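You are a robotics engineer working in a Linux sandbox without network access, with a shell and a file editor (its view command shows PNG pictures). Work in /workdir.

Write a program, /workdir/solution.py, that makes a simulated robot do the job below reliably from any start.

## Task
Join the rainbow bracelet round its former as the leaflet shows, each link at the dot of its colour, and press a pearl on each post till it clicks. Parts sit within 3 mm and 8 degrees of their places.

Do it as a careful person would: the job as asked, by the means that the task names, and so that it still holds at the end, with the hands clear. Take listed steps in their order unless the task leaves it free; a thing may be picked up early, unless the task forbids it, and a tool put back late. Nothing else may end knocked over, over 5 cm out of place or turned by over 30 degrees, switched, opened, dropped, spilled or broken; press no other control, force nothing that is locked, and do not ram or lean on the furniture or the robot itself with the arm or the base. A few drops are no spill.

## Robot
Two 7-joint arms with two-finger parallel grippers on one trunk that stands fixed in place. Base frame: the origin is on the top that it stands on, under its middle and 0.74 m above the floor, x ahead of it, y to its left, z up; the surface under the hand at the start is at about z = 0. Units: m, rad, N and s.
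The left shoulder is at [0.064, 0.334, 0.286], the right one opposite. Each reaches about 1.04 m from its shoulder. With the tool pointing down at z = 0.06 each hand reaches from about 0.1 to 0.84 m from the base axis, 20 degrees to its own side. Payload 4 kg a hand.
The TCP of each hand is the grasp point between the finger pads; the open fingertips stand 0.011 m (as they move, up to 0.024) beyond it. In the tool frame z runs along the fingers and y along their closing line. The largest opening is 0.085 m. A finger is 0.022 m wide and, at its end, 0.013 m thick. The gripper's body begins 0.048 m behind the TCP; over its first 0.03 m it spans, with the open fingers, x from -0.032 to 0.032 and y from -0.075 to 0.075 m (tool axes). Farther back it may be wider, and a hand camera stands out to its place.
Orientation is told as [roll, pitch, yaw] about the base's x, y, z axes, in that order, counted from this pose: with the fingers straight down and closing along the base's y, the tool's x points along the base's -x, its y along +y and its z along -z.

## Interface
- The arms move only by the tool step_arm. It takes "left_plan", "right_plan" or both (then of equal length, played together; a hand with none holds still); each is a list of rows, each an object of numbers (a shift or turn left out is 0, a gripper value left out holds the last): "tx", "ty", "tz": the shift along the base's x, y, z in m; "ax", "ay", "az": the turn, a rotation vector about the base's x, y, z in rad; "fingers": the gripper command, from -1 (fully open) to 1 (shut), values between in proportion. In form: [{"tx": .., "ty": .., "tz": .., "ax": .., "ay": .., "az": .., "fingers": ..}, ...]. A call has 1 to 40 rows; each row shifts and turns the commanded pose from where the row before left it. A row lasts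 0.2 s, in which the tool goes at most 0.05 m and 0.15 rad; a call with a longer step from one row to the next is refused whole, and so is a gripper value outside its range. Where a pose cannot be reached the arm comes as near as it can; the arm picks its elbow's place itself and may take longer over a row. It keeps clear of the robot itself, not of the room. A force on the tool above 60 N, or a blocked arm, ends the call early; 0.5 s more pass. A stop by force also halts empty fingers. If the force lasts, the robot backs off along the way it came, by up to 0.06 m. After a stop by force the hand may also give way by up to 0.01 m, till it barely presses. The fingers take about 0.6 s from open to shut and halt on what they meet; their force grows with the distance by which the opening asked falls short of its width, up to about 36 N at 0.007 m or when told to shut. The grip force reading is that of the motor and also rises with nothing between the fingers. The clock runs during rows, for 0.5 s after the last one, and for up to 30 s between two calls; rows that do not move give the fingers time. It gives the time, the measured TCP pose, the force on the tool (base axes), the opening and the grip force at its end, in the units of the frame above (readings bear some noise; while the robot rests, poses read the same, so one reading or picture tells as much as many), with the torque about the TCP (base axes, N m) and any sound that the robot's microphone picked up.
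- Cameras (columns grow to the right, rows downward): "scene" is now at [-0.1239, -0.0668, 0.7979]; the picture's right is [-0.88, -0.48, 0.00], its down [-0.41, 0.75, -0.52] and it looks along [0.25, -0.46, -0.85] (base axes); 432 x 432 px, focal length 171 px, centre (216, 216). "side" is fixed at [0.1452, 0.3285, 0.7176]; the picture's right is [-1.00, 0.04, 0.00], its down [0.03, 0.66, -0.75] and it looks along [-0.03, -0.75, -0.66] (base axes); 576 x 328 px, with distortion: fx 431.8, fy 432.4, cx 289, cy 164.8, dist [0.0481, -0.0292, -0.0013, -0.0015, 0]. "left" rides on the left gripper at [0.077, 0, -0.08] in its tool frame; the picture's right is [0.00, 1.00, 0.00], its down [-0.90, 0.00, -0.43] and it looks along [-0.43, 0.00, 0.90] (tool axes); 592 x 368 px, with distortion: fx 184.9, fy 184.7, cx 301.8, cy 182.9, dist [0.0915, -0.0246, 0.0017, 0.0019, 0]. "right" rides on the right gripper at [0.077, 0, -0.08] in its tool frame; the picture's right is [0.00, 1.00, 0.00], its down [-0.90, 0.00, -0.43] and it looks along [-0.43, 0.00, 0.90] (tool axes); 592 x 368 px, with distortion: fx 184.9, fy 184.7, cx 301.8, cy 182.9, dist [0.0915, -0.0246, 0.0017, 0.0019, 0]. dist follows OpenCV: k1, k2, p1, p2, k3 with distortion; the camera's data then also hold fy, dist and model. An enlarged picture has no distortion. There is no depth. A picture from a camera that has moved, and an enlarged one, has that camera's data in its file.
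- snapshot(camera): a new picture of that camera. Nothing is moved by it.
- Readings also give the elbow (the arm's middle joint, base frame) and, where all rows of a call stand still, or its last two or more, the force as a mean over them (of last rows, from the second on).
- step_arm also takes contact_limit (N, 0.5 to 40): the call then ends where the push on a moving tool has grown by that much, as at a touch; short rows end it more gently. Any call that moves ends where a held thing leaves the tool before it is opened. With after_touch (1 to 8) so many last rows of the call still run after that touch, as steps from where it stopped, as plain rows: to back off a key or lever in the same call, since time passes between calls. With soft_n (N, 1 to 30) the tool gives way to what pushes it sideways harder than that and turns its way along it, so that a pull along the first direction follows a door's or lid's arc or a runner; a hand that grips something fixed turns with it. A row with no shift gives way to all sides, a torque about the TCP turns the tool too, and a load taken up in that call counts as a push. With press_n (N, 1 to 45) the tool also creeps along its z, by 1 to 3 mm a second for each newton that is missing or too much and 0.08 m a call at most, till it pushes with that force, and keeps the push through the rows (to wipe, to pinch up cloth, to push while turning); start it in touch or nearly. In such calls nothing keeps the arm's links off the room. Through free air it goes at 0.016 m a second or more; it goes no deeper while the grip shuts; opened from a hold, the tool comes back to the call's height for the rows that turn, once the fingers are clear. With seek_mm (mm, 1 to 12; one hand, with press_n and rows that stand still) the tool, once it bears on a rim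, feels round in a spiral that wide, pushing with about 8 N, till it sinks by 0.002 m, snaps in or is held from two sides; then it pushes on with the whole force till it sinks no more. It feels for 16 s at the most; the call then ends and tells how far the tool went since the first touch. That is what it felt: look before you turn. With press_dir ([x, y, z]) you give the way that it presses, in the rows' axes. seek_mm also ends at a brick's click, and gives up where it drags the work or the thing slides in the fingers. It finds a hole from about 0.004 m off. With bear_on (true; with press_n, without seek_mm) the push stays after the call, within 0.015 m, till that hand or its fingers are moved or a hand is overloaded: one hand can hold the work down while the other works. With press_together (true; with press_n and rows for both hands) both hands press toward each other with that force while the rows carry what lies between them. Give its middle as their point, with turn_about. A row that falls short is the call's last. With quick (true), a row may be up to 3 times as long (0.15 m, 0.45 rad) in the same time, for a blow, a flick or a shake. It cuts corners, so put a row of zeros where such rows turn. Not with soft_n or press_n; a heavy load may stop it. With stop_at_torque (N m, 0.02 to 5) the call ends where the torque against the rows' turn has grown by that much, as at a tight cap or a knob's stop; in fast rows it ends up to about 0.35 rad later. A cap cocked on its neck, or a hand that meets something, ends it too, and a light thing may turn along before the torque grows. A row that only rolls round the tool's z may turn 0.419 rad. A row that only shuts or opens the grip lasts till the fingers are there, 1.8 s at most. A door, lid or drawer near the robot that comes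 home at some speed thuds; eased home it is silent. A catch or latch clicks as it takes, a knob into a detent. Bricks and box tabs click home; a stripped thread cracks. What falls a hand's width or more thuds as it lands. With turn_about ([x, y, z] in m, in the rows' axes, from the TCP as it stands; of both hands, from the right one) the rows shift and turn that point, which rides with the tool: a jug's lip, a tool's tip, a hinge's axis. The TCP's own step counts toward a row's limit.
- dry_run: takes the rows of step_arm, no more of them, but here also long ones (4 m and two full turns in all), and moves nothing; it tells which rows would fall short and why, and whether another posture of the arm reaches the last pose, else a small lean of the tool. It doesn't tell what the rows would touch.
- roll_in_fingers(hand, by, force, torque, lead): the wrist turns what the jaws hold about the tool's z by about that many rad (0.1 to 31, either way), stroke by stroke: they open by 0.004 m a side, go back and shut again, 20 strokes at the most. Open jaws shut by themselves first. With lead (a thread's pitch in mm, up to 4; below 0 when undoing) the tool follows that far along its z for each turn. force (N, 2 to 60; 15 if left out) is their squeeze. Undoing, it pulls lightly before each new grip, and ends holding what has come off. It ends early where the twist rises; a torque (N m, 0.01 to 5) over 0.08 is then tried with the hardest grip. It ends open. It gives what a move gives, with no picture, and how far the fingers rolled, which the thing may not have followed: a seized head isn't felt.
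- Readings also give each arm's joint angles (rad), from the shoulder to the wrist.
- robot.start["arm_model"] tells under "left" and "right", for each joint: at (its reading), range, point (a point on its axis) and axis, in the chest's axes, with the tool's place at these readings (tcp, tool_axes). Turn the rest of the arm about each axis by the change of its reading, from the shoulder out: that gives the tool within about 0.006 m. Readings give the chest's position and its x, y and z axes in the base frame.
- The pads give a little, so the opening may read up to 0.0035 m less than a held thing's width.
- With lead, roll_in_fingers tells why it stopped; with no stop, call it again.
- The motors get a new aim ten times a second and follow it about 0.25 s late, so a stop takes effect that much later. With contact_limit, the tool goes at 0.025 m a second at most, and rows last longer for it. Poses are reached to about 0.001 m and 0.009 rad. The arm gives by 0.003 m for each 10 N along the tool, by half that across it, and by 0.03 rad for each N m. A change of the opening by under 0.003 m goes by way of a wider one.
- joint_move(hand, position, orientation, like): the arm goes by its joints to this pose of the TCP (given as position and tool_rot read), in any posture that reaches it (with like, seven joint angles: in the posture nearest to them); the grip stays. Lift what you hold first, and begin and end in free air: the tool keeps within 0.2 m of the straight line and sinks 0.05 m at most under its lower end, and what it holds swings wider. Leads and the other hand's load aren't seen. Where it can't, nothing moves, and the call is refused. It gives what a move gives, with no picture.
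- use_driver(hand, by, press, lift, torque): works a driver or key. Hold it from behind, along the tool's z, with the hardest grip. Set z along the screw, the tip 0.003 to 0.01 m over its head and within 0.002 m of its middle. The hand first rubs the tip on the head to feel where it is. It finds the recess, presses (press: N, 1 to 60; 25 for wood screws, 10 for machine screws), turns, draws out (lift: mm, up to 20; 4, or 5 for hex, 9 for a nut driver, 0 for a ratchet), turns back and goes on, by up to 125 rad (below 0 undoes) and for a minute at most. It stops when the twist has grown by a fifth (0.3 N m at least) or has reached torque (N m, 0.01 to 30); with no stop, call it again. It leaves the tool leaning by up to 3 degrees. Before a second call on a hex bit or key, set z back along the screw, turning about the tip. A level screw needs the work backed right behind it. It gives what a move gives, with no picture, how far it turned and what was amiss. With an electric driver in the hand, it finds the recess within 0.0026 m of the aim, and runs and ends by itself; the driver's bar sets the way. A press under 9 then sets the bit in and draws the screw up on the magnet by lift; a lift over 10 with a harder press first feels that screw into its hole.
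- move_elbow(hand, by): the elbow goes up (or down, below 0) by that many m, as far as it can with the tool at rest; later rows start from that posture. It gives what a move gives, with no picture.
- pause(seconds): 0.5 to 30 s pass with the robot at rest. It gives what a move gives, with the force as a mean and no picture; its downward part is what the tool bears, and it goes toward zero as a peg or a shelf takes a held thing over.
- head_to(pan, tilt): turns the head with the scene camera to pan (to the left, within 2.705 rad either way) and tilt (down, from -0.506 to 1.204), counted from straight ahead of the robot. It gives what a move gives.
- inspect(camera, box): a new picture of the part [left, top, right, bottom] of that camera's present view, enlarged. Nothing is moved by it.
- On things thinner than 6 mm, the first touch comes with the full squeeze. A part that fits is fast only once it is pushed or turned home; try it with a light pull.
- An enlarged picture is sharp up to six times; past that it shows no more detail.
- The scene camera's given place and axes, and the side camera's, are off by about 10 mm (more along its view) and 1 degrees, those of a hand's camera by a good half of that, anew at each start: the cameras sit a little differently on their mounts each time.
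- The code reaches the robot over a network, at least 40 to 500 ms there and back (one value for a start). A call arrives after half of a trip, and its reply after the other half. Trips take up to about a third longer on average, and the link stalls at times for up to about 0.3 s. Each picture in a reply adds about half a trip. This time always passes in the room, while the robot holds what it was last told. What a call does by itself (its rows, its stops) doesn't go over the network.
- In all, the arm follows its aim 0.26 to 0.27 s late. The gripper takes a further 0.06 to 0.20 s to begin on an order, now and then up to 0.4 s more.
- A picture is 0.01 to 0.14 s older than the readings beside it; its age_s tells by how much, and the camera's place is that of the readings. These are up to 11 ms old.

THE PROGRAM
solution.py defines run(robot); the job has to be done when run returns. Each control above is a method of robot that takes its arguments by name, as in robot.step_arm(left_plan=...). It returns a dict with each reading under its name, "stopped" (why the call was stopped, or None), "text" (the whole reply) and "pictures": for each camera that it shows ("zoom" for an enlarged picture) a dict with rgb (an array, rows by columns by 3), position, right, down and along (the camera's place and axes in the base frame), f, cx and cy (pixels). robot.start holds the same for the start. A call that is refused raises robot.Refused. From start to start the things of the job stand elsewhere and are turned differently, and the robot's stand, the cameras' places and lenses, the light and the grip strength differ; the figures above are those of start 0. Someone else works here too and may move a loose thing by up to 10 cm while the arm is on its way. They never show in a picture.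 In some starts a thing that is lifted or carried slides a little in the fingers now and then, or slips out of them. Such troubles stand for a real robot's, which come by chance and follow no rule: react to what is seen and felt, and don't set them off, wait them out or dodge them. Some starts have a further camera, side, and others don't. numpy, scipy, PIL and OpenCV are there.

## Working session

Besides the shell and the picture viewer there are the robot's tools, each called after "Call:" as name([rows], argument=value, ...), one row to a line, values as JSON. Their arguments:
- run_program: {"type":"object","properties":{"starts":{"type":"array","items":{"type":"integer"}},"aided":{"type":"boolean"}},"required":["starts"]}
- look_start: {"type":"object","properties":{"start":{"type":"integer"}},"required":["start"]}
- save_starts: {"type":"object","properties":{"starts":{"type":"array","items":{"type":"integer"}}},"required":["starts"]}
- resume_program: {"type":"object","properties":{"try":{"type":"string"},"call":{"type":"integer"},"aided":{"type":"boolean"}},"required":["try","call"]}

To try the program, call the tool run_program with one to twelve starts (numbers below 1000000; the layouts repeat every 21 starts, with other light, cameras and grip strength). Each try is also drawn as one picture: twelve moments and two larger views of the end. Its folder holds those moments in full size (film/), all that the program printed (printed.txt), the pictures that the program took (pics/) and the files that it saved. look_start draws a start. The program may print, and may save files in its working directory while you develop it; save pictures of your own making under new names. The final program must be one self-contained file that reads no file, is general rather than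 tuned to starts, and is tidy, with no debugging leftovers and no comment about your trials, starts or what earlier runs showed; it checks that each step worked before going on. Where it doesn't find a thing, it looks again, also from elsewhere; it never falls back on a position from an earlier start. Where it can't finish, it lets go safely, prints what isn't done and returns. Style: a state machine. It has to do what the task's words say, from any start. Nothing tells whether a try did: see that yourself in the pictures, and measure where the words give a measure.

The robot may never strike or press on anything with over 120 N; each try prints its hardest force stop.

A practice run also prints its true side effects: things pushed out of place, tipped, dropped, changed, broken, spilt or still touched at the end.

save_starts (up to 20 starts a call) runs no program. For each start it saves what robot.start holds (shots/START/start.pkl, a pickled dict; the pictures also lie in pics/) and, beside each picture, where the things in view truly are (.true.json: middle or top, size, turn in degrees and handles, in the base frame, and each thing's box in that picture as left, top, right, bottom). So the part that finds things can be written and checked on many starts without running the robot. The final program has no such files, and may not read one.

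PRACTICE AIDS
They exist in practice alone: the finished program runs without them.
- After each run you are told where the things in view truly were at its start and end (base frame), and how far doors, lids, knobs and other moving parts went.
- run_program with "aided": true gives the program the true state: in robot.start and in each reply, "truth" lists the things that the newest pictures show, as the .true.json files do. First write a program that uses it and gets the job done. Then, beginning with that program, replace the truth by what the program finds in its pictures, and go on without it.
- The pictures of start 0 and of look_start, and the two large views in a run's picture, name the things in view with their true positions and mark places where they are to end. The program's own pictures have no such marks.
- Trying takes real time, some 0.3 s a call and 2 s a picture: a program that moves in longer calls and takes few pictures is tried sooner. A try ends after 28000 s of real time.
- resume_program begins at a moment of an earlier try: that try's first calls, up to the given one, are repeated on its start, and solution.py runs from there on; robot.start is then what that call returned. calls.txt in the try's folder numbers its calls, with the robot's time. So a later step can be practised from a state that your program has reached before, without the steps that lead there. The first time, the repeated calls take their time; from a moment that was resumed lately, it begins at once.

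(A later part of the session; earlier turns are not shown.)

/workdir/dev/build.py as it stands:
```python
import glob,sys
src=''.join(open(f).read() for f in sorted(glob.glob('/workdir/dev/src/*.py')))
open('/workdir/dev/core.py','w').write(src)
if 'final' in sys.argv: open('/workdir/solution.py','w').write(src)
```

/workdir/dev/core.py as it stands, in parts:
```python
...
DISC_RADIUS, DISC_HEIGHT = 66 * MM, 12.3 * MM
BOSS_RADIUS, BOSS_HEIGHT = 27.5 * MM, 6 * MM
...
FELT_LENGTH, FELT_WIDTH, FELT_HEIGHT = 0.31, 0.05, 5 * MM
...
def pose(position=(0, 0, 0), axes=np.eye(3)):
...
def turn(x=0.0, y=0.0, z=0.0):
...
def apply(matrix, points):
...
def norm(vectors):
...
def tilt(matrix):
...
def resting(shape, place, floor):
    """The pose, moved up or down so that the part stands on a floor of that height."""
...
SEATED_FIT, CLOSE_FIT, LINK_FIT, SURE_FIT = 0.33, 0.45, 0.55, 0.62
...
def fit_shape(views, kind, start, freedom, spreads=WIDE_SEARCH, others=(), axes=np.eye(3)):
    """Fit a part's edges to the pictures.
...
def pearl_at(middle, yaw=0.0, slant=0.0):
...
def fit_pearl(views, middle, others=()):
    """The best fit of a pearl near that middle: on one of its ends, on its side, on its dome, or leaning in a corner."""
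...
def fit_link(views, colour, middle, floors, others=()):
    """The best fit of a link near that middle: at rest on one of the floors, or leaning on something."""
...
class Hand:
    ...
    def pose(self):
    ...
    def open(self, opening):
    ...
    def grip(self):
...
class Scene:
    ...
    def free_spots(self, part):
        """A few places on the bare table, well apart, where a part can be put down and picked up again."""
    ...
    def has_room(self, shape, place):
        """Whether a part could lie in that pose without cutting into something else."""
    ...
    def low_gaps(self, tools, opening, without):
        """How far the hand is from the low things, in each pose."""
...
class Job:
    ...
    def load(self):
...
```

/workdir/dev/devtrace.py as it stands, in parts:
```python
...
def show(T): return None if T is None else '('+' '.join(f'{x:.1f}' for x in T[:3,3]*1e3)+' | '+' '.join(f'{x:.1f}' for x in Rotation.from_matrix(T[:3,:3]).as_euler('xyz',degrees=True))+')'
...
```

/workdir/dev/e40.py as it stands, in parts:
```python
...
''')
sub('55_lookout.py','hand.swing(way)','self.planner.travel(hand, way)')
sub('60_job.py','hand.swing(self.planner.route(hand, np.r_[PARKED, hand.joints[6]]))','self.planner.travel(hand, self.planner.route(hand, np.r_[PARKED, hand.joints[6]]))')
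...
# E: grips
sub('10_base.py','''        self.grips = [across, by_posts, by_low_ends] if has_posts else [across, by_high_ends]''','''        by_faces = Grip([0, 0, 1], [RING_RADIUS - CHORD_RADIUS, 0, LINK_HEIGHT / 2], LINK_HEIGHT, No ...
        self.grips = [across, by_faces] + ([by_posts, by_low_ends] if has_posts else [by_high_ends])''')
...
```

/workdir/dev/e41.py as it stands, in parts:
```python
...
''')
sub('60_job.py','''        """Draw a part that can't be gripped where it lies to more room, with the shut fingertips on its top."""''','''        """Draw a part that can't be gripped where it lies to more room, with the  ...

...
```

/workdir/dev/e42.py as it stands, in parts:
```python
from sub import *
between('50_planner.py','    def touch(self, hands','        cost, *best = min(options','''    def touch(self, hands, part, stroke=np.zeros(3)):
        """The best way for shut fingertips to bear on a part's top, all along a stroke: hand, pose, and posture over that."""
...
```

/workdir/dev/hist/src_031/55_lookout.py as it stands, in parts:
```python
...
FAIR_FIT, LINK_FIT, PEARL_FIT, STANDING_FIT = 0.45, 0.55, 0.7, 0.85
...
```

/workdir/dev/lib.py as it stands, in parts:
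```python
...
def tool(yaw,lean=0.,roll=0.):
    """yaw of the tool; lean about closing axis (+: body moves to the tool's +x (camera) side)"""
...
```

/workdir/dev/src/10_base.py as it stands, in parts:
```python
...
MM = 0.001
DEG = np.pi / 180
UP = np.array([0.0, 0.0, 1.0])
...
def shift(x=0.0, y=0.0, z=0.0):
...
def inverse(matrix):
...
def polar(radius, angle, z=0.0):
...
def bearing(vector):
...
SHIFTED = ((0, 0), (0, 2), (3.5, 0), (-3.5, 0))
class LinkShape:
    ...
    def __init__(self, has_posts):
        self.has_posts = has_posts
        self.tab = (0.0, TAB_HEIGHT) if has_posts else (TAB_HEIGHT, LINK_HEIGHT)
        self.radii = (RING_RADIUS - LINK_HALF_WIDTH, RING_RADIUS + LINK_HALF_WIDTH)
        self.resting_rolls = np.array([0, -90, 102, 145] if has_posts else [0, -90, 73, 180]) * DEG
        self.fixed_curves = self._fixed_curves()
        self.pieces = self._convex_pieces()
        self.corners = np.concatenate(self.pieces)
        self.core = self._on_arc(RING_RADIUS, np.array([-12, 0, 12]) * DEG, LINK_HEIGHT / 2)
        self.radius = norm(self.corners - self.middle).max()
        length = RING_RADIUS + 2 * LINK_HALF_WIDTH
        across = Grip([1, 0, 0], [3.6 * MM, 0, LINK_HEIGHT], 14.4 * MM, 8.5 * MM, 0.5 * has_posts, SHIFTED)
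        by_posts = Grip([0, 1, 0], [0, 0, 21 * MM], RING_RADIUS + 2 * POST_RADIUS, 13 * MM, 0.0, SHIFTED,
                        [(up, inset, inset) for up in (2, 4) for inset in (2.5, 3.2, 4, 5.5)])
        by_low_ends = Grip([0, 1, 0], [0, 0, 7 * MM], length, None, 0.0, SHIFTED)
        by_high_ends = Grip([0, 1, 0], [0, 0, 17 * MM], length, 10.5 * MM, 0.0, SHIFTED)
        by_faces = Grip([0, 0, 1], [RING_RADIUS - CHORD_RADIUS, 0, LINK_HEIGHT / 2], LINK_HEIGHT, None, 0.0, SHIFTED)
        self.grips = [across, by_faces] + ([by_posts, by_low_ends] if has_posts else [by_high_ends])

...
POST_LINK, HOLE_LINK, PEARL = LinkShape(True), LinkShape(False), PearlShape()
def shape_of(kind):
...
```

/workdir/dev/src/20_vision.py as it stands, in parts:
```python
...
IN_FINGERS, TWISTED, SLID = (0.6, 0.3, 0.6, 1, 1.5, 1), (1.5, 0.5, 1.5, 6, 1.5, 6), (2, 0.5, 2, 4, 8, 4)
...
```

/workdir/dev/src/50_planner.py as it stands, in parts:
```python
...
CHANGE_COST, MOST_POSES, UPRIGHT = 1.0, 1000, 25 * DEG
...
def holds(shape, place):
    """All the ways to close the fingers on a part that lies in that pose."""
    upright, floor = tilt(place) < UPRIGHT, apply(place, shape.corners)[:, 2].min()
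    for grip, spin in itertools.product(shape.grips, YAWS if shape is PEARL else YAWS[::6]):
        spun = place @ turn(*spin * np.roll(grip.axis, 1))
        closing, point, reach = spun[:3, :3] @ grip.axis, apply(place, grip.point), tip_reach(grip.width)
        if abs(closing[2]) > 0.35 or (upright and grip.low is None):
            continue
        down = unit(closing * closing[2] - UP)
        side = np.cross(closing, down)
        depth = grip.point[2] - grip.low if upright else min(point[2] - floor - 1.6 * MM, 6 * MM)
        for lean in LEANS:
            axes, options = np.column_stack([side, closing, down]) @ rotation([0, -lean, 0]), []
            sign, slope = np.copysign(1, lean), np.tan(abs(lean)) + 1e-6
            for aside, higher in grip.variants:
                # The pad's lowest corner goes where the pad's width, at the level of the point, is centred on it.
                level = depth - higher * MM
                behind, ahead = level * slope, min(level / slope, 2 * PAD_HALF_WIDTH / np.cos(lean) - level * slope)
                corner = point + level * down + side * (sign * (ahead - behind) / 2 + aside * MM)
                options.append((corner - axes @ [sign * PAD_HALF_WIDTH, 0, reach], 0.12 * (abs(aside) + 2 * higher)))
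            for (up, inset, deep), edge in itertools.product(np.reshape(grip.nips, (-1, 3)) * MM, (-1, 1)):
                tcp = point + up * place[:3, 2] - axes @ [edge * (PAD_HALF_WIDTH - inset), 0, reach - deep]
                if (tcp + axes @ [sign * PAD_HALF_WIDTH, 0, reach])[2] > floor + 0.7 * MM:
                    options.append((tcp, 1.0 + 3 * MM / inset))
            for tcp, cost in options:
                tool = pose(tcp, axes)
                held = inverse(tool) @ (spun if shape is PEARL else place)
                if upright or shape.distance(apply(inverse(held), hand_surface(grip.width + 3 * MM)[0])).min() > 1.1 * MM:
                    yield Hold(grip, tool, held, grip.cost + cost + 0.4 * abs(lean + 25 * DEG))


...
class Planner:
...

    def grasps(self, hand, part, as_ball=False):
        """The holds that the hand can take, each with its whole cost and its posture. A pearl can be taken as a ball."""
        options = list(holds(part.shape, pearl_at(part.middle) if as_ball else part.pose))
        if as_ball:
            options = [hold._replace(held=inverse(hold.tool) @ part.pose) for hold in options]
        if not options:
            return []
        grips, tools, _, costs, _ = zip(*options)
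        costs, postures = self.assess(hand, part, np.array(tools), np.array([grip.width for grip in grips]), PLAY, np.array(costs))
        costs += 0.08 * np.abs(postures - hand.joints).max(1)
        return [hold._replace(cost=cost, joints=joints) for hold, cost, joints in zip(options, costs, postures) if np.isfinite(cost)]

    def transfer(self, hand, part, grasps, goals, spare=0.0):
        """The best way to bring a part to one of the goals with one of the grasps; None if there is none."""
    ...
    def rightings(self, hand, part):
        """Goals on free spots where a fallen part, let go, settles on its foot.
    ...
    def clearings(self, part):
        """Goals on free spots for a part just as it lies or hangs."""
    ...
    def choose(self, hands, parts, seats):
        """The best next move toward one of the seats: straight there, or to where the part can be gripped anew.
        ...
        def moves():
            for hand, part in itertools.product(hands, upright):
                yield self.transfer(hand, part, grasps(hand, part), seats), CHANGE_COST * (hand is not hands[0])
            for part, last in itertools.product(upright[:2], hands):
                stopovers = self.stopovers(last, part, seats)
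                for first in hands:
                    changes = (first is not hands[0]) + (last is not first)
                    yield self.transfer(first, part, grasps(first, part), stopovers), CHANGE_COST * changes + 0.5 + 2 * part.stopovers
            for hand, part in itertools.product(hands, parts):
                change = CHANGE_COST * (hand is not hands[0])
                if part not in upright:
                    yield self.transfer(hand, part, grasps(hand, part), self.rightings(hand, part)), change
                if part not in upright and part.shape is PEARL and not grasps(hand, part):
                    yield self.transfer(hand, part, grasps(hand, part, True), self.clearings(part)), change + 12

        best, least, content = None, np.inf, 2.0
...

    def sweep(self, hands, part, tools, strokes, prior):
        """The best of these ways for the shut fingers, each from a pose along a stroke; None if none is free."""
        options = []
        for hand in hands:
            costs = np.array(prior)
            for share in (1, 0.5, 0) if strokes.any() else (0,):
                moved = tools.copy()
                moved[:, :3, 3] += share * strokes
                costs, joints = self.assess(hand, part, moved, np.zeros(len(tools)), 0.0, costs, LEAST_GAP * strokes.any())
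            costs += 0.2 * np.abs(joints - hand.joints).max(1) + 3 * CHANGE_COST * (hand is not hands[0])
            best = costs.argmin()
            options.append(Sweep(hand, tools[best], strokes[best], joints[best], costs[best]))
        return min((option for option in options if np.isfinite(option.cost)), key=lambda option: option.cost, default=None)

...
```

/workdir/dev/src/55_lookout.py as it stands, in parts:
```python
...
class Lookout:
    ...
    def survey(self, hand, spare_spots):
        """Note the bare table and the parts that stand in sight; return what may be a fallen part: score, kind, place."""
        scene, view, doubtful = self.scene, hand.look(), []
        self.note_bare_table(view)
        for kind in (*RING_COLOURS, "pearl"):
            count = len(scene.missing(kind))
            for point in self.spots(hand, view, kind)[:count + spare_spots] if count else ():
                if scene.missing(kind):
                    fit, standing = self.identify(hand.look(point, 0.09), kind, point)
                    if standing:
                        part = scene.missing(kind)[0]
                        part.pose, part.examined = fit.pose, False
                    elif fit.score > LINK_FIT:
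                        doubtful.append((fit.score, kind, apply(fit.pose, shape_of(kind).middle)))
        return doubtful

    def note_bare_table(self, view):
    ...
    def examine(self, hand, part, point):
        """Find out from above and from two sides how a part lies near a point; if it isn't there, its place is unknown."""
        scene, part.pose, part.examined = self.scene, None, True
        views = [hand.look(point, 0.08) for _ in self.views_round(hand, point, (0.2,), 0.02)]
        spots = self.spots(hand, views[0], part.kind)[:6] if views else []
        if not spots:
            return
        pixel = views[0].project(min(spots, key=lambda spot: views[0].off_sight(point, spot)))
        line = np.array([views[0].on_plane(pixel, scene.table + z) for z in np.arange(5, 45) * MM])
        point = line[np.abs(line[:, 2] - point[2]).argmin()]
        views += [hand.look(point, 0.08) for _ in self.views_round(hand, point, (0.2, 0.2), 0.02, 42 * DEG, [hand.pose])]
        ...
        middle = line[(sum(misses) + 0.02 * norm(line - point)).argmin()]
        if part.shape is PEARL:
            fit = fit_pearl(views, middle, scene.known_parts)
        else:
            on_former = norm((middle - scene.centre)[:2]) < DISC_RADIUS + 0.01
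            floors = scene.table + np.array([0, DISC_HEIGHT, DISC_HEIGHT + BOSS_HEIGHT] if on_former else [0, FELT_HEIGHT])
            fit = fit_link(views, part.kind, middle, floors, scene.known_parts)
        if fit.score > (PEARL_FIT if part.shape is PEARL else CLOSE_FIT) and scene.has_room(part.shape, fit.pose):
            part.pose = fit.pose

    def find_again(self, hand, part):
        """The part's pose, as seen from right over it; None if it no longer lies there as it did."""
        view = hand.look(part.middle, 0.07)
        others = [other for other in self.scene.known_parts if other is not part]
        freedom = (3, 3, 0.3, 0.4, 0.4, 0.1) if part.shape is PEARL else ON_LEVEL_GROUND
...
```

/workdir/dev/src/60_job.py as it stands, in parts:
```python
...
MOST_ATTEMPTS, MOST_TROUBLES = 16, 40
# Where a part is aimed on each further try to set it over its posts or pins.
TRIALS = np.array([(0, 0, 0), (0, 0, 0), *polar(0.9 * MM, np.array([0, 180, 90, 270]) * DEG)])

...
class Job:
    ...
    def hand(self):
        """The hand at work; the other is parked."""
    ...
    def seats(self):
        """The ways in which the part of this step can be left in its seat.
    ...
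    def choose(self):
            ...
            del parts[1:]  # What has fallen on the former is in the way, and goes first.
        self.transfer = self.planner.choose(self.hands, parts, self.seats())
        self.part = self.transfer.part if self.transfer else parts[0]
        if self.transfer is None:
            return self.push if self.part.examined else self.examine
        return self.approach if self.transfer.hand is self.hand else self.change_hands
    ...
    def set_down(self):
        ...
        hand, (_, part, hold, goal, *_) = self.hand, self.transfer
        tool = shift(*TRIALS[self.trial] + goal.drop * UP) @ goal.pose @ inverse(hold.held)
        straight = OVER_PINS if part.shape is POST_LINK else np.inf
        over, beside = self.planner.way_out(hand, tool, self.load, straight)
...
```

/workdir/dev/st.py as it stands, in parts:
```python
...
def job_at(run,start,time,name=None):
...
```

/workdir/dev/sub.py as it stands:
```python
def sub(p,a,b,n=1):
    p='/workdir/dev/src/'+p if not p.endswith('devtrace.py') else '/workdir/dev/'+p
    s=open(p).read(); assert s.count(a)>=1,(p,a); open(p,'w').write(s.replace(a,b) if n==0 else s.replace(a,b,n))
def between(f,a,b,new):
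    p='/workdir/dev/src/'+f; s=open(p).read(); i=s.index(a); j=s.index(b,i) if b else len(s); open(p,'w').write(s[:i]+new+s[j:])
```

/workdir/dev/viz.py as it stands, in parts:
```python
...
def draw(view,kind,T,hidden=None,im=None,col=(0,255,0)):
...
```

View /workdir/my/a.png

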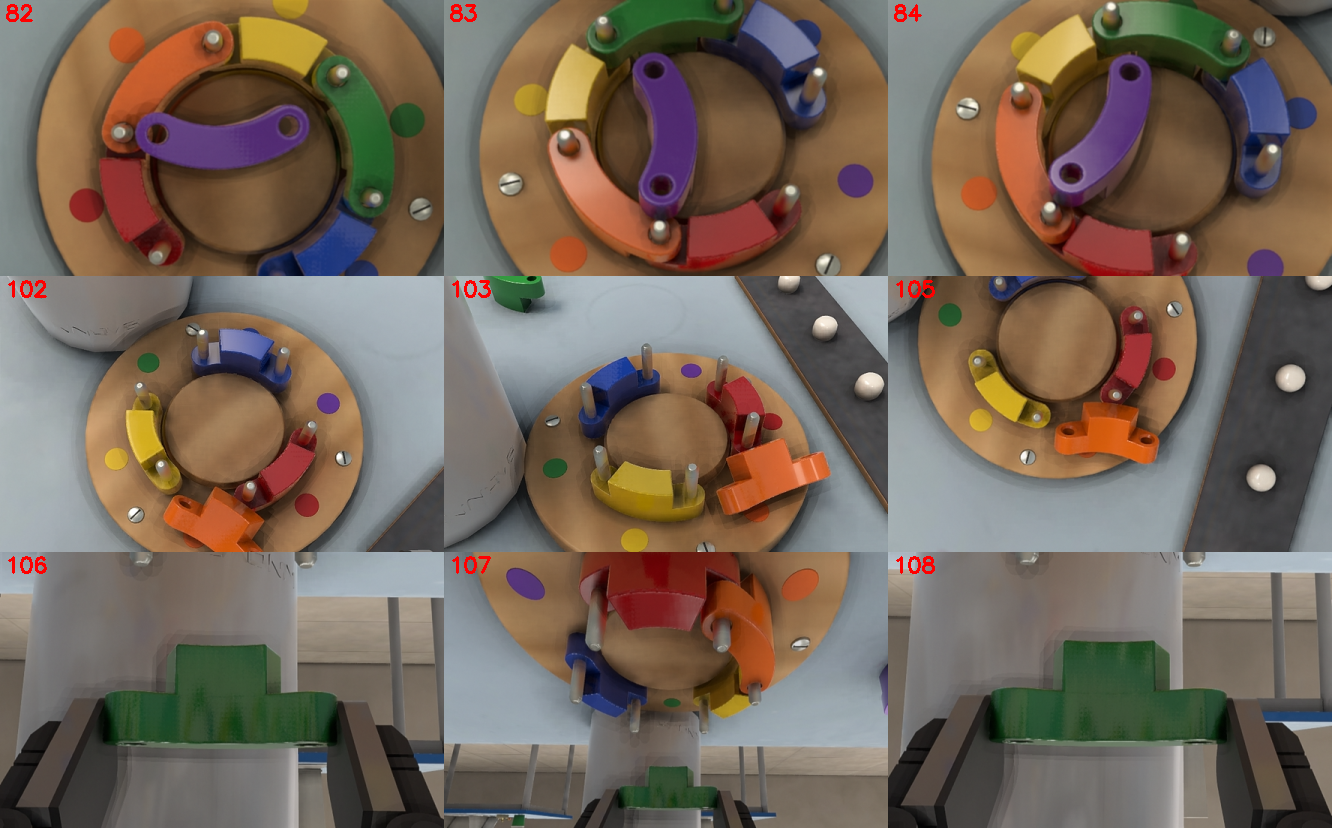

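```bash
cd /workdir/dev && cat > t57.py <<'EOF'
from st import *
D=pickle.load(open('/workdir/runs/036_start69/data.pkl','rb'))
for f in D['fits']:
    if f['kind']=='green' and f['by']=='find_in_fingers' and f['views'][0] in (106,108,110,112,114,116,131,133,135,137):
        v=D['views'][f['views'][0]]; c=apply(f['pose'],HOLE_LINK.middle)
        t=[t for t in v['truth'] if t['name']=='bracelet link' and norm(np.array(t['centre'])-c)<.02]
        print(f['views'],show(f['pose']),np.round(c*1e3,1),round(f['score'],2),[{k:t[k] for k in t if k not in('name','box')} for t in t][:1] if f['freedom']==IN_FINGERS else '')
print(IN_FINGERS,TWISTED)
v=D['views'][107]; print([(t['centre'],t.get('turn_deg')) for t in v['truth'] if 'link' in t['name']])
for s in D['states']:
    if s['name']=='set_down' and 890<s['time']<910: print(show(s['transfer']['goal'][0]),show(s['former']))
EOF
python3 t57.py | cut -c1-330; sed -n '/^IN_FINGERS\|^TWISTED\|^ON_\|^ANYHOW\|^SLID/p' src/20_vision.py src/22_finding.py
```

```text
[106] (133.7 -291.6 60.1 | -0.2 3.9 -136.3) [ 131.5 -293.8   70.3] 0.76 [{'centre': [0.133, -0.292, 0.071], 'size': [0.017, 0.048, 0.021], 'yaw': -135.0, 'tilt': 1, 'foot_top_z': [0.06, 0.082]}]
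[106] (133.1 -292.1 60.0 | -0.3 3.9 -136.5) [ 130.9 -294.3   70.1] 0.77 
[106] (132.9 -292.2 59.9 | -0.3 3.8 -136.6) [ 130.7 -294.4   70.1] 0.77 
[108] (134.2 -291.0 59.2 | 0.1 -0.1 -135.7) [ 132.5 -292.7   69.5] 0.8 [{'centre': [0.135, -0.29, 0.07], 'size': [0.017, 0.048, 0.021], 'yaw': -134.0, 'tilt': 4, 'foot_top_z': [0.059, 0.081]}]
[108] (134.0 -291.2 59.2 | 0.1 -0.2 -135.5) [ 132.3 -292.8   69.5] 0.8 
[108] (133.9 -291.2 59.2 | 0.1 -0.2 -135.4) [ 132.2 -292.8   69.5] 0.8 
[110] (132.9 -289.8 58.6 | 0.1 0.1 -135.6) [ 131.2 -291.5   68.9] 0.79 [{'centre': [0.134, -0.289, 0.07], 'size': [0.017, 0.048, 0.021], 'yaw': -134.0, 'tilt': 4, 'foot_top_z': [0.058, 0.081]}]
[110] (133.0 -289.8 58.6 | 0.1 0.2 -135.6) [ 131.2 -291.5   69. ] 0.8 
[110] (133.0 -289.8 58.6 | 0.1 0.2 -135.6) [ 131.2 -291.5   69. ] 0.8 
[112] (137.7 -289.9 59.2 | 0.1 0.3 -136.2) [ 135.9 -291.6   69.6] 0.8 [{'centre': [0.138, -0.289, 0.07], 'size': [0.017, 0.048, 0.021], 'yaw': -135.0, 'tilt': 4, 'foot_top_z': [0.059, 0.081]}]
[112] (137.7 -289.9 59.2 | 0.1 0.2 -136.3) [ 135.9 -291.6   69.6] 0.8 
[112] (137.7 -289.9 59.2 | 0.1 0.2 -136.3) [ 135.9 -291.6   69.6] 0.8 
[114] (132.4 -290.0 59.1 | -0.3 -0.4 -135.5) [ 130.8 -291.6   69.5] 0.79 [{'centre': [0.133, -0.289, 0.07], 'size': [0.017, 0.048, 0.021], 'yaw': -134.0, 'tilt': 4, 'foot_top_z': [0.059, 0.081]}]
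[114] (132.4 -290.0 59.1 | -0.2 -0.4 -135.2) [ 130.7 -291.7   69.5] 0.8 
[114] (132.3 -290.1 59.1 | -0.2 -0.4 -135.2) [ 130.7 -291.7   69.5] 0.8 
[116] (134.4 -290.8 58.1 | -0.1 0.2 -135.6) [ 132.6 -292.5   68.5] 0.79 [{'centre': [0.135, -0.29, 0.069], 'size': [0.017, 0.048, 0.021], 'yaw': -134.0, 'tilt': 4, 'foot_top_z': [0.058, 0.08]}]
[116] (133.7 -290.8 58.1 | 0.3 0.3 -132.5) [ 132.  -292.6   68.4] 0.82 
[116] (133.7 -290.7 58.1 | 0.3 0.3 -132.6) [ 132.  -292.5   68.4] 0.81 
(0.6, 0.3, 0.6, 1, 1.5, 1) (1.5, 0.5, 1.5, 6, 1.5, 6)
[([0.188, -0.278, 0.023], None), ([0.164, -0.302, 0.027], None), ([0.133, -0.292, 0.071], None), ([0.123, -0.26, 0.027], None), ([0.226, -0.377, 0.011], None), ([0.179, -0.245, 0.027], None)]
(133.4 -291.1 12.5 | 0.0 0.0 -135.6) (155.6 -269.1 12.5 | 0.0 0.0 44.7)
(133.7 -291.1 12.5 | 0.0 0.0 -135.7) (155.6 -269.1 12.5 | 0.0 0.0 44.7)
(133.5 -291.0 12.5 | 0.0 0.0 -135.6) (155.6 -269.1 12.5 | 0.0 0.0 44.7)
ON_LEVEL_GROUND, AT_KNOWN_TILT, ANYHOW = (3, 3, 0.3, 0.4, 0.4, 10), (3, 3, 3, 0.5, 0.5, 15), (4, 4, 4, 15, 15, 15)
IN_FINGERS, TWISTED, SLID = (0.6, 0.3, 0.6, 1, 1.5, 1), (1.5, 0.5, 1.5, 6, 1.5, 6), (2, 0.5, 2, 4, 8, 4)
```

```bash
cd /workdir/dev && cat load.py viz.py | head -60; sed -n '/^def fit_shape/,/^def best_fit/p' src/20_vision.py
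```

```text
from viz import *
import pickle
def load(n,s):
    D=pickle.load(open(f'/workdir/runs/{n}_start{s}/data.pkl','rb')); V=[]
    for d in D['views']:
        T=d['told']; rgb=cv2.imdecode(d['png'],1)
        v=View(dict(rgb=rgb,right=T[:3,0],down=T[:3,1],along=T[:3,2],position=T[:3,3],f=d['focal'][0],fy=d['focal'][1],cx=d['centre'][0]+.5,cy=d['centre'][1]+.5,dist=d['dist']),d['mount'])
        v.tool=d['tool']; v.screens=[hand_cover(v.tool,d['opening'])]; v.d=d; V.append(v)
    return V,D['fits']
from core import *
from mont import mont
def draw(view,kind,T,hidden=None,im=None,col=(0,255,0)):
    im=view.rgb.copy() if im is None else im
    P=apply(T,shape_of(kind).contour(apply(inverse(T),view.eye))[0])
    if hidden is not None: P=P[~hidden(P,view.eye)]
    for u in view.project(P): cv2.circle(im,(int(u[0]*16),int(u[1]*16)),12,col,-1,cv2.LINE_AA,4)
    return im
def show(T): return np.round(T[:3,3]*1e3,2).tolist(),np.round(Rotation.from_matrix(T[:3,:3]).as_euler('xyz',degrees=True),1).tolist()
def fit_shape(views, kind, start, freedom, spreads=WIDE_SEARCH, others=(), axes=np.eye(3)):
    """Fit a part's edges to the pictures.

    freedom: how far the part may be from start, as three shifts (mm) and three turns (degrees) along
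    the axes. others: parts that may stand before it. The score is the share of the part's edges that
    are seen where the fitted pose puts them; a pearl also has to be white.
    """
    shape, current = shape_of(kind), start.copy()
    stiffness = np.diag(1 / (np.array(freedom) * np.repeat([MM, DEG], 3))) @ np.kron(np.eye(2), axes.T)
    nearby = [None if kind == "pearl" else cv2.dilate(view.mask(kind, pale=True), np.ones((7, 7), np.uint8)).astype(np.float32)
              for view in views]
    score = 0.0
    for spread in spreads:
        outlines = []
        for view in views:
            points, tangents, coloured = shape.contour(apply(inverse(current), view.eye))
            keep = np.ones(len(points), bool)
            for hides in view.screens + [other.hides for other in others]:
                keep &= ~hides(apply(current, points), view.eye)
            outlines.append((points[keep], tangents[keep], coloured[keep]))
        for _ in range(2):
            middle = apply(current, shape.middle)
            drift = np.r_[middle - apply(start, shape.middle), difference(start, current)[1]]
            rows, wanted, found, sought = [stiffness], [-stiffness @ drift], 0.0, 0
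            for view, near, (points, tangents, coloured) in zip(views, nearby, outlines):
                if len(points) < 6:
                    continue
                points = apply(current, points)
                width = max(spread * MM * view.pixels_per_metre(middle), 0.9)
                allowed = None if near is None else (
                    lambda places: np.where(coloured[:, None], 0.15 + 0.85 * View.sample(near, places), 1.0))
                pixels, normals, offsets, weights, usable = match_edges(view, points, tangents @ current[:3, :3].T, width, allowed)
                slope = np.stack([((view.project(points + 0.1 * MM * axis) - pixels) * normals).sum(1)
                                  for axis in np.eye(3)], 1) / (0.1 * MM)
                scale = np.sqrt(weights) / (1.5 * width)
                rows.append(np.hstack([slope, np.cross(points - middle, slope)]) * scale[:, None])
                wanted.append(offsets * scale)
                found, sought = found + weights.sum() / 0.8, sought + usable.sum()
            step = np.linalg.lstsq(np.vstack(rows), np.concatenate(wanted), rcond=None)[0]
            current = shift(*(middle + step[:3])) @ turn(*step[3:]) @ shift(*-middle) @ current
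            score = found / max(sought, 20)
    if shape is PEARL:
        inner = [view.project(apply(current, 0.7 * points + 0.3 * shape.middle)) for view, (points, _, _) in zip(views, outlines)]
        white = [View.sample(view.hsv[..., 1], pixels) < 0.35 for view, pixels in zip(views, inner) if len(pixels)]
        score *= min(np.concatenate(white).mean() / 0.6, 1) if white else 0
    return Fit(current, score)


def silhouette(view, pieces, part_pose):
    image = np.zeros((view.height, view.width), np.uint8)
    pixels = np.round(view.project(apply(part_pose, np.concatenate(pieces))) * 4).astype(np.int32)
    for corners in np.split(pixels, np.cumsum([len(piece) for piece in pieces])[:-1]):
        cv2.fillConvexPoly(image, cv2.convexHull(corners), 1, shift=2)
    return image


def blobs(mask, least=3):
    """Connected patches of a mask: centre, area and the patch's own mask."""
    count, labels, stats, centres = cv2.connectedComponentsWithStats(mask)
    return [(centres[k], stats[k, cv2.CC_STAT_AREA], labels == k) for k in range(1, count)
            if stats[k, cv2.CC_STAT_AREA] >= least]


def plane_area(view, pixel, z):
    """The area of the level plane z that one pixel covers."""
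    a, b, c = view.on_plane(pixel + np.array([[0, 0], [1, 0], [0, 1]]), z)
    return norm(np.cross(b - a, c - a))


# ---------------------------------------------------------------- the former

def find_former(view, z=DISC_HEIGHT):
    """The former's pose from its coloured dots, with the pixels of those seen; None if it isn't seen."""
    spots = []
    for index, colour in enumerate(RING_COLOURS):
        for centre, area, _ in blobs(view.mask(colour), 6):
            if 0.4 < area * plane_area(view, centre, z) / (np.pi * DOT_RADIUS ** 2) < 1.7:
                spots.append((index, centre, view.on_plane(centre, z)))
    wood, best, best_count = view.mask("wood").astype(np.float32), None, 2
    model = dot_places(np.eye(4))
    for (i, _, a), (j, _, b) in itertools.combinations(spots, 2):
        if i == j or abs(norm(b - a) / norm(model[j] - model[i]) - 1) > 0.15:
            continue
        guess = turn(z=bearing(b - a) - bearing(model[j] - model[i]))
        guess[:3, 3] = (a + b) / 2 - apply(guess, (model[i] + model[j]) / 2)
        places = dot_places(guess)
        seen = {k: centre for k, centre, place in spots if norm(place - places[k]) < 7 * MM}
        face = apply(guess, polar(DOT_RING, (30 + 60 * np.arange(6)) * DEG + 12 * DEG))
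        if len(seen) > best_count and View.sample(wood, view.project(np.vstack([face, guess[:3, 3]]))).mean() > 0.4:
            best, best_count = (guess, seen), len(seen)
    return best


def calibrate(sightings, former):
    """The camera's mount and the former's pose from (view, dots seen) pairs, and the misfit in pixels."""
    def unpack(x):
        for view, _ in sightings:
            view.remount(x[:6])
        return pose(x[6:9], rotation([0, 0, x[9]]))

    def prior(x):
        return 0.3 * np.r_[x[:3] / (6 * MM), x[3:6] / (0.7 * DEG), (x[8] - DISC_HEIGHT) / (3 * MM)]

    def centre_misfit(x):
        places = dot_places(unpack(x))
        return np.concatenate([view.project(places[k]) - pixel for view, dots in sightings for k, pixel in dots.items()] + [prior(x)])

    def rim_misfit(x, targets):
        points = apply(unpack(x), rims)
        return np.concatenate([((view.project(points) - pixels) * normals).sum(1) * weights
                               for (view, _), (pixels, normals, weights) in zip(sightings, targets)] + [prior(x)])

    angles = np.arange(24) * 15 * DEG
    rims = (dot_places(np.eye(4))[:, None] + polar(DOT_RADIUS, angles)).reshape(-1, 3)
    tangents = np.tile(polar(1.0, angles + 90 * DEG), (6, 1))
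    x = np.r_[np.zeros(6), former[:3, 3], bearing(former[:3, 0])]
    x = least_squares(centre_misfit, x, loss="soft_l1", f_scale=0.5, x_scale=0.01).x
    for spread in (2.0, 1.2):
        former, targets = unpack(x), []
        for view, dots in sightings:
            pixels, normals, offsets, weights, _ = match_edges(view, apply(former, rims), tangents @ former[:3, :3].T, spread)
            targets.append((pixels + normals * offsets[:, None], normals, (weights > 0.4) & np.repeat([k in dots for k in range(6)], 24)))
        solution = least_squares(rim_misfit, x, args=(targets,), loss="cauchy", f_scale=0.4, x_scale=0.01)
        x = solution.x
    return x[:6], unpack(x), np.median(np.abs(solution.fun[solution.fun != 0]))
```

```bash
cd /workdir/dev && cat > t58.py <<'EOF'
from load import *
V,F=load('036',69)
f=[f for f in F if f['views']==[106]]
v=V[106]; ims=[draw(v,'green',T,v.screens[0],col=(255,0,255)) for T in (f[0]['start'],f[0]['pose'])]
ims=[cv2.resize(im[80:290,100:490],None,fx=1.7,fy=1.7,interpolation=cv2.INTER_CUBIC) for im in ims]
cv2.imwrite('/workdir/my/a.png',np.hstack(ims)[...,::-1])
print(show(f[0]['start']),show(f[0]['pose']))
print(fit_shape([v],'green',f[0]['start'],(.01,)*6,NARROW_SEARCH,axes=v.tool[:3,:3]).score)
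EOF
python3 t58.py
```

```text
([134.26, -291.36, 59.46], [-0.1, -0.1, -136.0]) ([133.67, -291.57, 60.1], [-0.2, 3.9, -136.3])
0.28730510777018126
```

View /workdir/my/a.png

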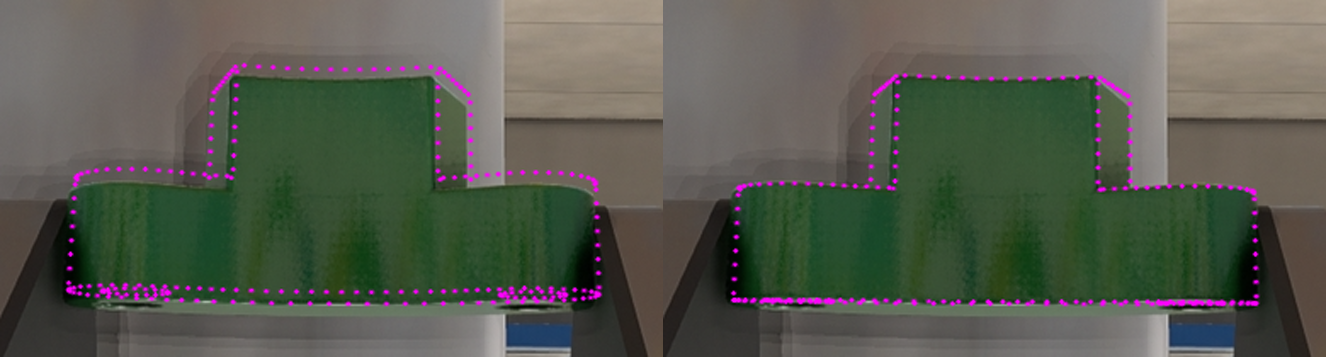

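```bash
cd /workdir/dev && python3 - <<'EOF'
from sub import *
sub('10_base.py','14.4 * MM, 8.5 * MM, 0.5 * has_posts, SHIFTED)','14.4 * MM, 8.5 * MM, 0.5 * has_posts, SHIFTED + ((0, 6.5),))')
sub('50_planner.py','''        if abs(closing[2]) > 0.35 or (upright and grip.low is None):''','''        if abs(closing[2]) > (0.35 if shape is PEARL else 0.55) or (upright and grip.low is None):''')
sub('50_planner.py','''                level = depth - higher * MM
''','''                level = max(depth - higher * MM, 0.0)
''')
sub('50_planner.py','0.12 * (abs(aside) + 2 * higher)))','0.12 * (abs(aside) + higher * max(higher, 2))))')
sub('50_planner.py','grip.cost + cost + 0.4 * abs(lean + 25 * DEG))','grip.cost + cost + 0.4 * abs(lean + 25 * DEG) + 5 * max(abs(closing[2]) - 0.3, 0))')
sub('55_lookout.py','''                    elif fit.score > LINK_FIT:
                        doubtful.append((fit.score, kind, apply(fit.pose, shape_of(kind).middle)))''','''                    elif fit.score > LINK_FIT:
                        doubtful.append((fit.score, kind, apply(fit.pose, shape_of(kind).middle)))
                    elif kind != "pearl":
                        doubtful.append((fit.score, kind, point))''')
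sub('60_job.py','''# Where a part is aimed on each further try to set it over its posts or pins.
TRIALS = np.array([(0, 0, 0), (0, 0, 0), *polar(0.9 * MM, np.array([0, 180, 90, 270]) * DEG)])''','''# Where a part is aimed on each further try to set it over its posts or pins: along the pads, and across them.
TRIALS = np.array([(0, 0), (0, 0), (1, 0), (-1, 0), (0, 0.9), (0, -0.9), (2.3, 0), (-2.3, 0)]) * MM''')
sub('60_job.py','''        tool = shift(*TRIALS[self.trial] + goal.drop * UP) @ goal.pose @ inverse(hold.held)
''','''        aside = TRIALS[self.trial] @ polar(1.0, bearing(hand.aim[:3, 1]) + np.array([90, 0]) * DEG)
        tool = shift(*aside + goal.drop * UP) @ goal.pose @ inverse(hold.held)
''')
EOF
python3 build.py; cat > t59.py <<'EOF'
from st import *
import time
job=job_at('036',69,1660.2,'push'); p=job.part; sc=job.scene; P=job.planner
print(show(p.pose),[ (q.kind,None if q.pose is None else np.round(q.middle*1e3).tolist()) for q in sc.parts if not q.seated], len(sc.bare_table), np.round(np.array(sc.free_spots(p))*1e3))
for h in job.hands:
    g=P.grasps(h,p); print(h.side,len(g),len(P.grasps(h,p,True)),len(P.rightings(h,p)),[show(x.tool) for x in g[:3]])
H=list(holds(PEARL,p.pose)); print(len(H),np.sort(sc.low_gaps(np.array([h.tool for h in H]),.0213,p))[::-1][:8]*1e3)
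H=list(holds(PEARL,pearl_at(p.middle))); print(len(H),np.sort(sc.low_gaps(np.array([h.tool for h in H]),.0213,p))[::-1][:8]*1e3)
job=job_at('036',70,444.1,'push'); t=job.planner.choose(job.hands,[job.part],job.seats()); print(t and (t.hand.side,t.goal.is_seat,t.cost,show(t.hold.tool),t.hold.grip.width))
EOF
python3 t59.py
```

```text
(147.9 -260.0 28.8 | 180.0 0.2 72.6) [('pearl', [221.0, -159.0, 12.0]), ('pearl', [189.0, -121.0, 12.0]), ('pearl', [253.0, -198.0, 12.0]), ('pearl', [156.0, -83.0, 12.0]), ('pearl', [285.0, -236.0, 12.0]), ('pearl', [148.0, -260.0, 23.0])] 2323 [[  96. -169.    0.]
 [ 256. -329.    0.]
 [  36. -169.    0.]
 [ 236. -389.    0.]
 [ 315. -349.    1.]
 [ 195. -449.    1.]
 [ -24. -169.    0.]]
left 0 0 768 []
right 0 0 808 []
1008 [1.69588015 1.69588015 1.46389804 1.46389804 0.78599795 0.78599795
 0.52033649 0.52033649]
1008 [ 0.69252338  0.69252338  0.49701812  0.49701812  0.12348909  0.12348909
 -0.07123957 -0.07123957]
('left', True, np.float64(5.969814291996051), '(169.0 -266.5 62.2 | -178.4 -30.0 -146.8)', 0.014400000000000001)
```

```bash
cd /workdir/dev && python3 - <<'EOF'
from sub import *
sub('55_lookout.py','''        if part.shape is PEARL:
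            fit = fit_pearl(views, middle, scene.known_parts)
        else:
            on_former = norm((middle - scene.centre)[:2]) < DISC_RADIUS + 0.01
            floors = scene.table + np.array([0, DISC_HEIGHT, DISC_HEIGHT + BOSS_HEIGHT] if on_former else [0, FELT_HEIGHT])
            fit = fit_link(views, part.kind, middle, floors, scene.known_parts)
        if fit.score > (PEARL_FIT if part.shape is PEARL else CLOSE_FIT) and scene.has_room(part.shape, fit.pose):
            part.pose = fit.pose
''','''        on_former = norm((middle - scene.centre)[:2]) < DISC_RADIUS + 0.01
        floors = scene.table + np.array([0, DISC_HEIGHT, DISC_HEIGHT + BOSS_HEIGHT] if on_former else [0, FELT_HEIGHT])
        if part.shape is PEARL:
            fit = fit_pearl(views, middle, scene.known_parts)
        else:
            fit = fit_link(views, part.kind, middle, floors, scene.known_parts)
        if fit.score > (PEARL_FIT if part.shape is PEARL else CLOSE_FIT) and scene.has_room(part.shape, fit.pose):
            sunk = floors - apply(fit.pose, part.shape.corners)[:, 2].min()
            part.pose = shift(z=sunk[sunk < 2.5 * MM].max(initial=0)) @ fit.pose
''')
EOF
python3 build.py; cat > t59.py <<'EOF'
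from st import *
import time
job=job_at('036',69,1660.2,'push'); p=job.part; sc=job.scene; P=job.planner
for xy in ((147.9,-260),(146.8,-262.8),(144.4,-267.6),(142,-258),(140,-256)):
  for ty in (180,85):
    p.pose=resting(PEARL,pose((xy[0]*MM,xy[1]*MM,0))@turn(y=ty*DEG)@shift(*-PEARL.middle),sc.former[2,3]+BOSS_HEIGHT)
    t=P.choose(job.hands,[p],job.seats()); print(xy,round(norm((p.middle-sc.centre)[:2])*1e3,1),ty,t and (t.hand.side,t.goal.drop,round(t.cost,1),round(tilt(t.goal.pose)/DEG),show(t.hold.tool)))
EOF
python3 t59.py; cat t50.py
```

```text
(147.9, -260) 11.4 180 None
(147.9, -260) 11.4 85 None
(146.8, -262.8) 10.3 180 ('left', 0.0005, np.float64(16.3), 180, '(157.1 -268.7 46.2 | 180.0 10.0 -30.0)')
(146.8, -262.8) 10.3 85 ('left', 0.005, np.float64(3.7), 85, '(157.1 -268.7 47.2 | 180.0 10.0 -30.0)')
(144.4, -267.6) 10.8 180 ('left', 0.0005, np.float64(16.2), 180, '(156.3 -267.6 46.2 | 180.0 10.0 0.0)')
(144.4, -267.6) 10.8 85 ('left', 0.0005, np.float64(8.3), 12, '(156.6 -267.6 47.3 | 180.0 10.0 0.0)')
(142, -258) 17.0 180 None
(142, -258) 17.0 85 None
(140, -256) 19.8 180 None
(140, -256) 19.8 85 None
from load import *
import glob,time,sys
def cases(pat):
    for d in sorted(x[:-9] for x in glob.glob(f'/workdir/runs/{pat}_*/data.pkl')):
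        n,s=d.split('/')[-1].split('_start'); V,F=load(n,s); G={}
        for f in F:
            if f['kind']!='pearl' and len(f['views'])>=2 and tuple(f['freedom'])==ANYHOW: G.setdefault(tuple(f['views']),[]).append(f)
        for ids,fs in G.items():
            b=max(fs,key=lambda f:f['score']); sh=shape_of(b['kind']); mid=apply(fs[-1]['start'],sh.middle)
            T=sorted([t for k in ids for t in V[k].d['truth'] or [] if t['name']=='bracelet link' and norm(np.array(t['centre'])-mid)<.02],key=lambda t:norm(np.array(t['centre'])-mid))
            yield n,s,ids,[V[k] for k in ids],b,mid,[Part(*o) for o in b['others']],T[0] if T else None
if __name__=='__main__':
  for n,s,ids,views,b,mid,others,t in cases(sys.argv[1]):
    t0=time.time(); t1=0; fs=[]; c=np.array([.155,-.269 if int(s)%21 not in (12,20) else -.34,0]); f=fit_link(views,b['kind'],mid,[0.0]+[.0123,.0183]*int(norm((mid-c)[:2])<.08),others); f=f if f.pose is not None else Fit(np.eye(4),0); sh=shape_of(b['kind'])
    d=norm(apply(f.pose,sh.corners)-apply(b['pose'],sh.corners)).max()*1e3
    print(n,s,ids[0],b['kind'][:2],f"old {b['score']:.2f} t{tilt(b['pose'])/DEG:.0f} new {f.score:.2f} t{tilt(f.pose)/DEG:.0f} d{d:.0f}",t and t['tilt'],f'{t1:.0f}/{time.time()-t0:.0f}s',[x is f for x in fs+[f]].index(True),'<<<' if d>2 else '')
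```

```bash
cd /workdir/dev && python3 - <<'EOF'
from sub import *
sub('50_planner.py','''    def grasps(self, hand, part, as_ball=False):
        """The holds that the hand can take, each with its whole cost and its posture. A pearl can be taken as a ball."""
        options = list(holds(part.shape, pearl_at(part.middle) if as_ball else part.pose))
        if as_ball:
            options = [hold._replace(held=inverse(hold.tool) @ part.pose) for hold in options]
        if not options:''','''    def grasps(self, hand, part, options=None):
        """The holds that the hand can take, each with its whole cost and its posture."""
        options = options or list(holds(part.shape, part.pose))
        if not options:''')
sub('50_planner.py','''                change = CHANGE_COST * (hand is not hands[0])
                if part not in upright:
                    yield self.transfer(hand, part, grasps(hand, part), self.rightings(hand, part)), change
                if part not in upright and part.shape is PEARL and not grasps(hand, part):
                    yield self.transfer(hand, part, grasps(hand, part, True), self.clearings(part)), change + 12
''','''                if part not in upright:
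                    yield self.transfer(hand, part, grasps(hand, part), self.rightings(hand, part)), CHANGE_COST * (hand is not hands[0])
''')
sub('50_planner.py','''    def sweep(self, hands''','''    def rescue(self, hands, part):
        """A move that merely takes a part out of a corner, a pearl gripped like a ball; None if there is none."""
        place = pearl_at(part.middle, bearing(part.middle - self.scene.centre)) if part.shape is PEARL else part.pose
        options = [hold._replace(held=inverse(hold.tool) @ part.pose) for hold in holds(part.shape, place)]
        moves = (self.transfer(hand, part, self.grasps(hand, part, options), self.clearings(part)) for hand in hands)
        return next(filter(None, moves), None)

    def sweep(self, hands''')
sub('60_job.py','''        self.transfer = self.planner.choose(self.hands, parts, self.seats())
''','''        self.transfer = self.planner.choose(self.hands, parts, self.seats())
        if self.transfer is None and parts[0].examined:
            self.transfer = self.planner.rescue(self.hands, parts[0])
''')
s=open('t59.py').read().replace("t=P.choose(job.hands,[p],job.seats());","t=P.choose(job.hands,[p],job.seats()) or P.rescue(job.hands,p);").replace("((147.9,-260),(146.8,-262.8),(144.4,-267.6),(142,-258),(140,-256))","((147.9,-260),(145.5,-260),(144.4,-259),(142,-258))")
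open('t59.py','w').write(s)
EOF
python3 build.py; grep -n "def pearl_at" -A4 src/*.py; python3 t59.py; awk '$1>=1425 && $1<=1660' ../runs/036_start69/log.txt | grep -E "feel|sweep|examine p" | cut -c1-150
```

```text
src/22_finding.py:99:def pearl_at(middle, yaw=0.0, slant=0.0):
src/22_finding.py-100-    return shift(*middle) @ turn(z=yaw) @ turn(y=slant) @ shift(*-PEARL.middle)
src/22_finding.py-101-
src/22_finding.py-102-
src/22_finding.py-103-def fit_pearl(views, middle, others=()):
(147.9, -260) 11.4 180 ('left', 0.005, np.float64(4.2), 180, '(147.9 -260.0 49.4 | 180.0 20.0 129.0)')
(147.9, -260) 11.4 85 ('left', 0.005, np.float64(4.2), 85, '(147.9 -260.0 50.5 | 180.0 20.0 129.0)')
(145.5, -260) 13.1 180 None
(145.5, -260) 13.1 85 None
(144.4, -259) 14.5 180 None
(144.4, -259) 14.5 85 None
(142, -258) 17.0 180 None
(142, -258) 17.0 85 None
1425.0 c634   sweep left (150.3 -255.8 55.7 | 180.0 15.0 45.0) [ 17. -17.   0.] cost 3.1 3.0s
1452.2 c642   feel 4.0 reached True off [ 0.5  0.7 -0. ] [ 0.1  0.1 -0.2] F [ 0.5  0.4 -0.2] open 0.0
1454.4 c643   feel 2.0 reached False off [ 0.8 -0.1  1.5] [ 0.1  0.1 -0.2] F [0.8 0.6 1.4] open 0.0
1456.4 c644   feel 14.0 reached True off [ 0.9 -0.8  1. ] [-0.2  0.  -0. ] F [ 1.  -0.4  3.2] open 0.0
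1460.8 c646   feel 2.0 reached False off [-0.5 -0.   2.3] [ 0.1  0.1 -0.2] F [ 1.2 -0.2  0.8] open 0.0
1463.3 c647   feel 14.0 reached True off [ 0.4  0.7 -0.3] [0. 0. 0.] F [0.2 0.6 0.3] open 0.0
1467.9 c649   feel 2.0 reached False off [-0.6  0.1  2.2] [ 0.1  0.1 -0.2] F [-0.7  0.   0.5] open 0.0
1471.1 c650   feel 14.0 reached True off [-0.9 -1.9 -0.6] [0. 0. 0.] F [ 0.1 -0.7 -0.4] open 0.0
1499.9 c664   examine pearl [ 152. -268.   26.] (132.3 -253.7 24.5 | 0.0 85.0 -1.9) tilt 85 best 0.82 v191 [('pe', [0.138, -0.254, 0.024], 86)] 4.3s
1499.9 c664   sweep left (150.3 -255.6 55.0 | 180.0 15.0 45.0) [ 17. -17.   0.] cost 3.3 2.9s
1530.8 c670   feel 4.0 reached True off [ 0.9  0.4 -0.3] [-0.2 -0.  -0.1] F [-0.3  0.7 -0.3] open 0.1
1532.8 c671   feel 2.0 reached False off [-1.2  0.   3.4] [ 0.2 -0.2 -0.1] F [-0.4 -0.3  1.1] open 0.1
1534.8 c672   feel 14.0 reached True off [0.6 0.4 1.5] [-0. -0.  0.] F [ 1.2 -0.3  3.3] open 0.1
1539.0 c674   feel 2.0 reached True off [ 1.2 -0.1  2.3] [-0.1  0.5 -0.1] F [-0.2  0.6  1.7] open 0.1
1541.4 c675   feel 14.0 reached True off [-0.1  0.7 -0.4] [-0.1  0.3 -0. ] F [ 0.8  0.1 -0.6] open 0.1
1546.0 c677   feel 2.0 reached False off [ 0.6 -0.8  2.8] [-0.2 -0.  -0.1] F [ 0.1 -0.5  1.2] open 0.1
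1549.2 c678   feel 14.0 reached True off [-1.7  2.  -0.3] [0. 0. 0.] F [0.2 0.9 0.3] open 0.1
1577.8 c692   examine pearl [ 151. -267.   25.] (137.0 -258.1 28.8 | -180.0 47.9 178.3) tilt 132 best 0.85 v194 [('pe', [0.142, -0.258, 0.025], 126)] 
1577.8 c692   sweep left (150.7 -259.7 56.5 | 180.0 7.5 60.0) [10. -6.  0.] cost 3.0 3.2s
1609.7 c698   feel 4.0 reached True off [-0.7 -1.3 -0.5] [ 0.1 -0.1 -0.2] F [ 0.5  0.  -0.3] open 0.0
1611.8 c699   feel 2.0 reached False off [0.2 0.2 3.2] [0.2 0.  0.2] F [0.5 0.3 0.1] open 0.0
1613.7 c700   feel 14.0 reached True off [ 1.1 -1.5  1.5] [-0.2 -0.   0. ] F [ 0.  -0.8  2.8] open 0.0
1617.7 c702   feel 2.0 reached False off [-0.2  0.5  1.7] [0.2 0.  0.2] F [0.1 0.1 1.1] open 0.0
1619.7 c703   feel 14.0 reached True off [ 0.9 -1.2  3. ] [-0.1  0.1 -0.1] F [0.6 1.5 7.9] open 0.0
1623.8 c705   feel 2.0 reached False off [-0.9  0.7  1.5] [ 0.3 -0.   0.3] F [-0.1  0.5  0.3] open 0.0
1626.3 c706   feel 14.0 reached False off [-0.6 -0.5  4.2] [-0.4  0.1  0. ] F [-0.8  0.2  7.3] open 0.0
```

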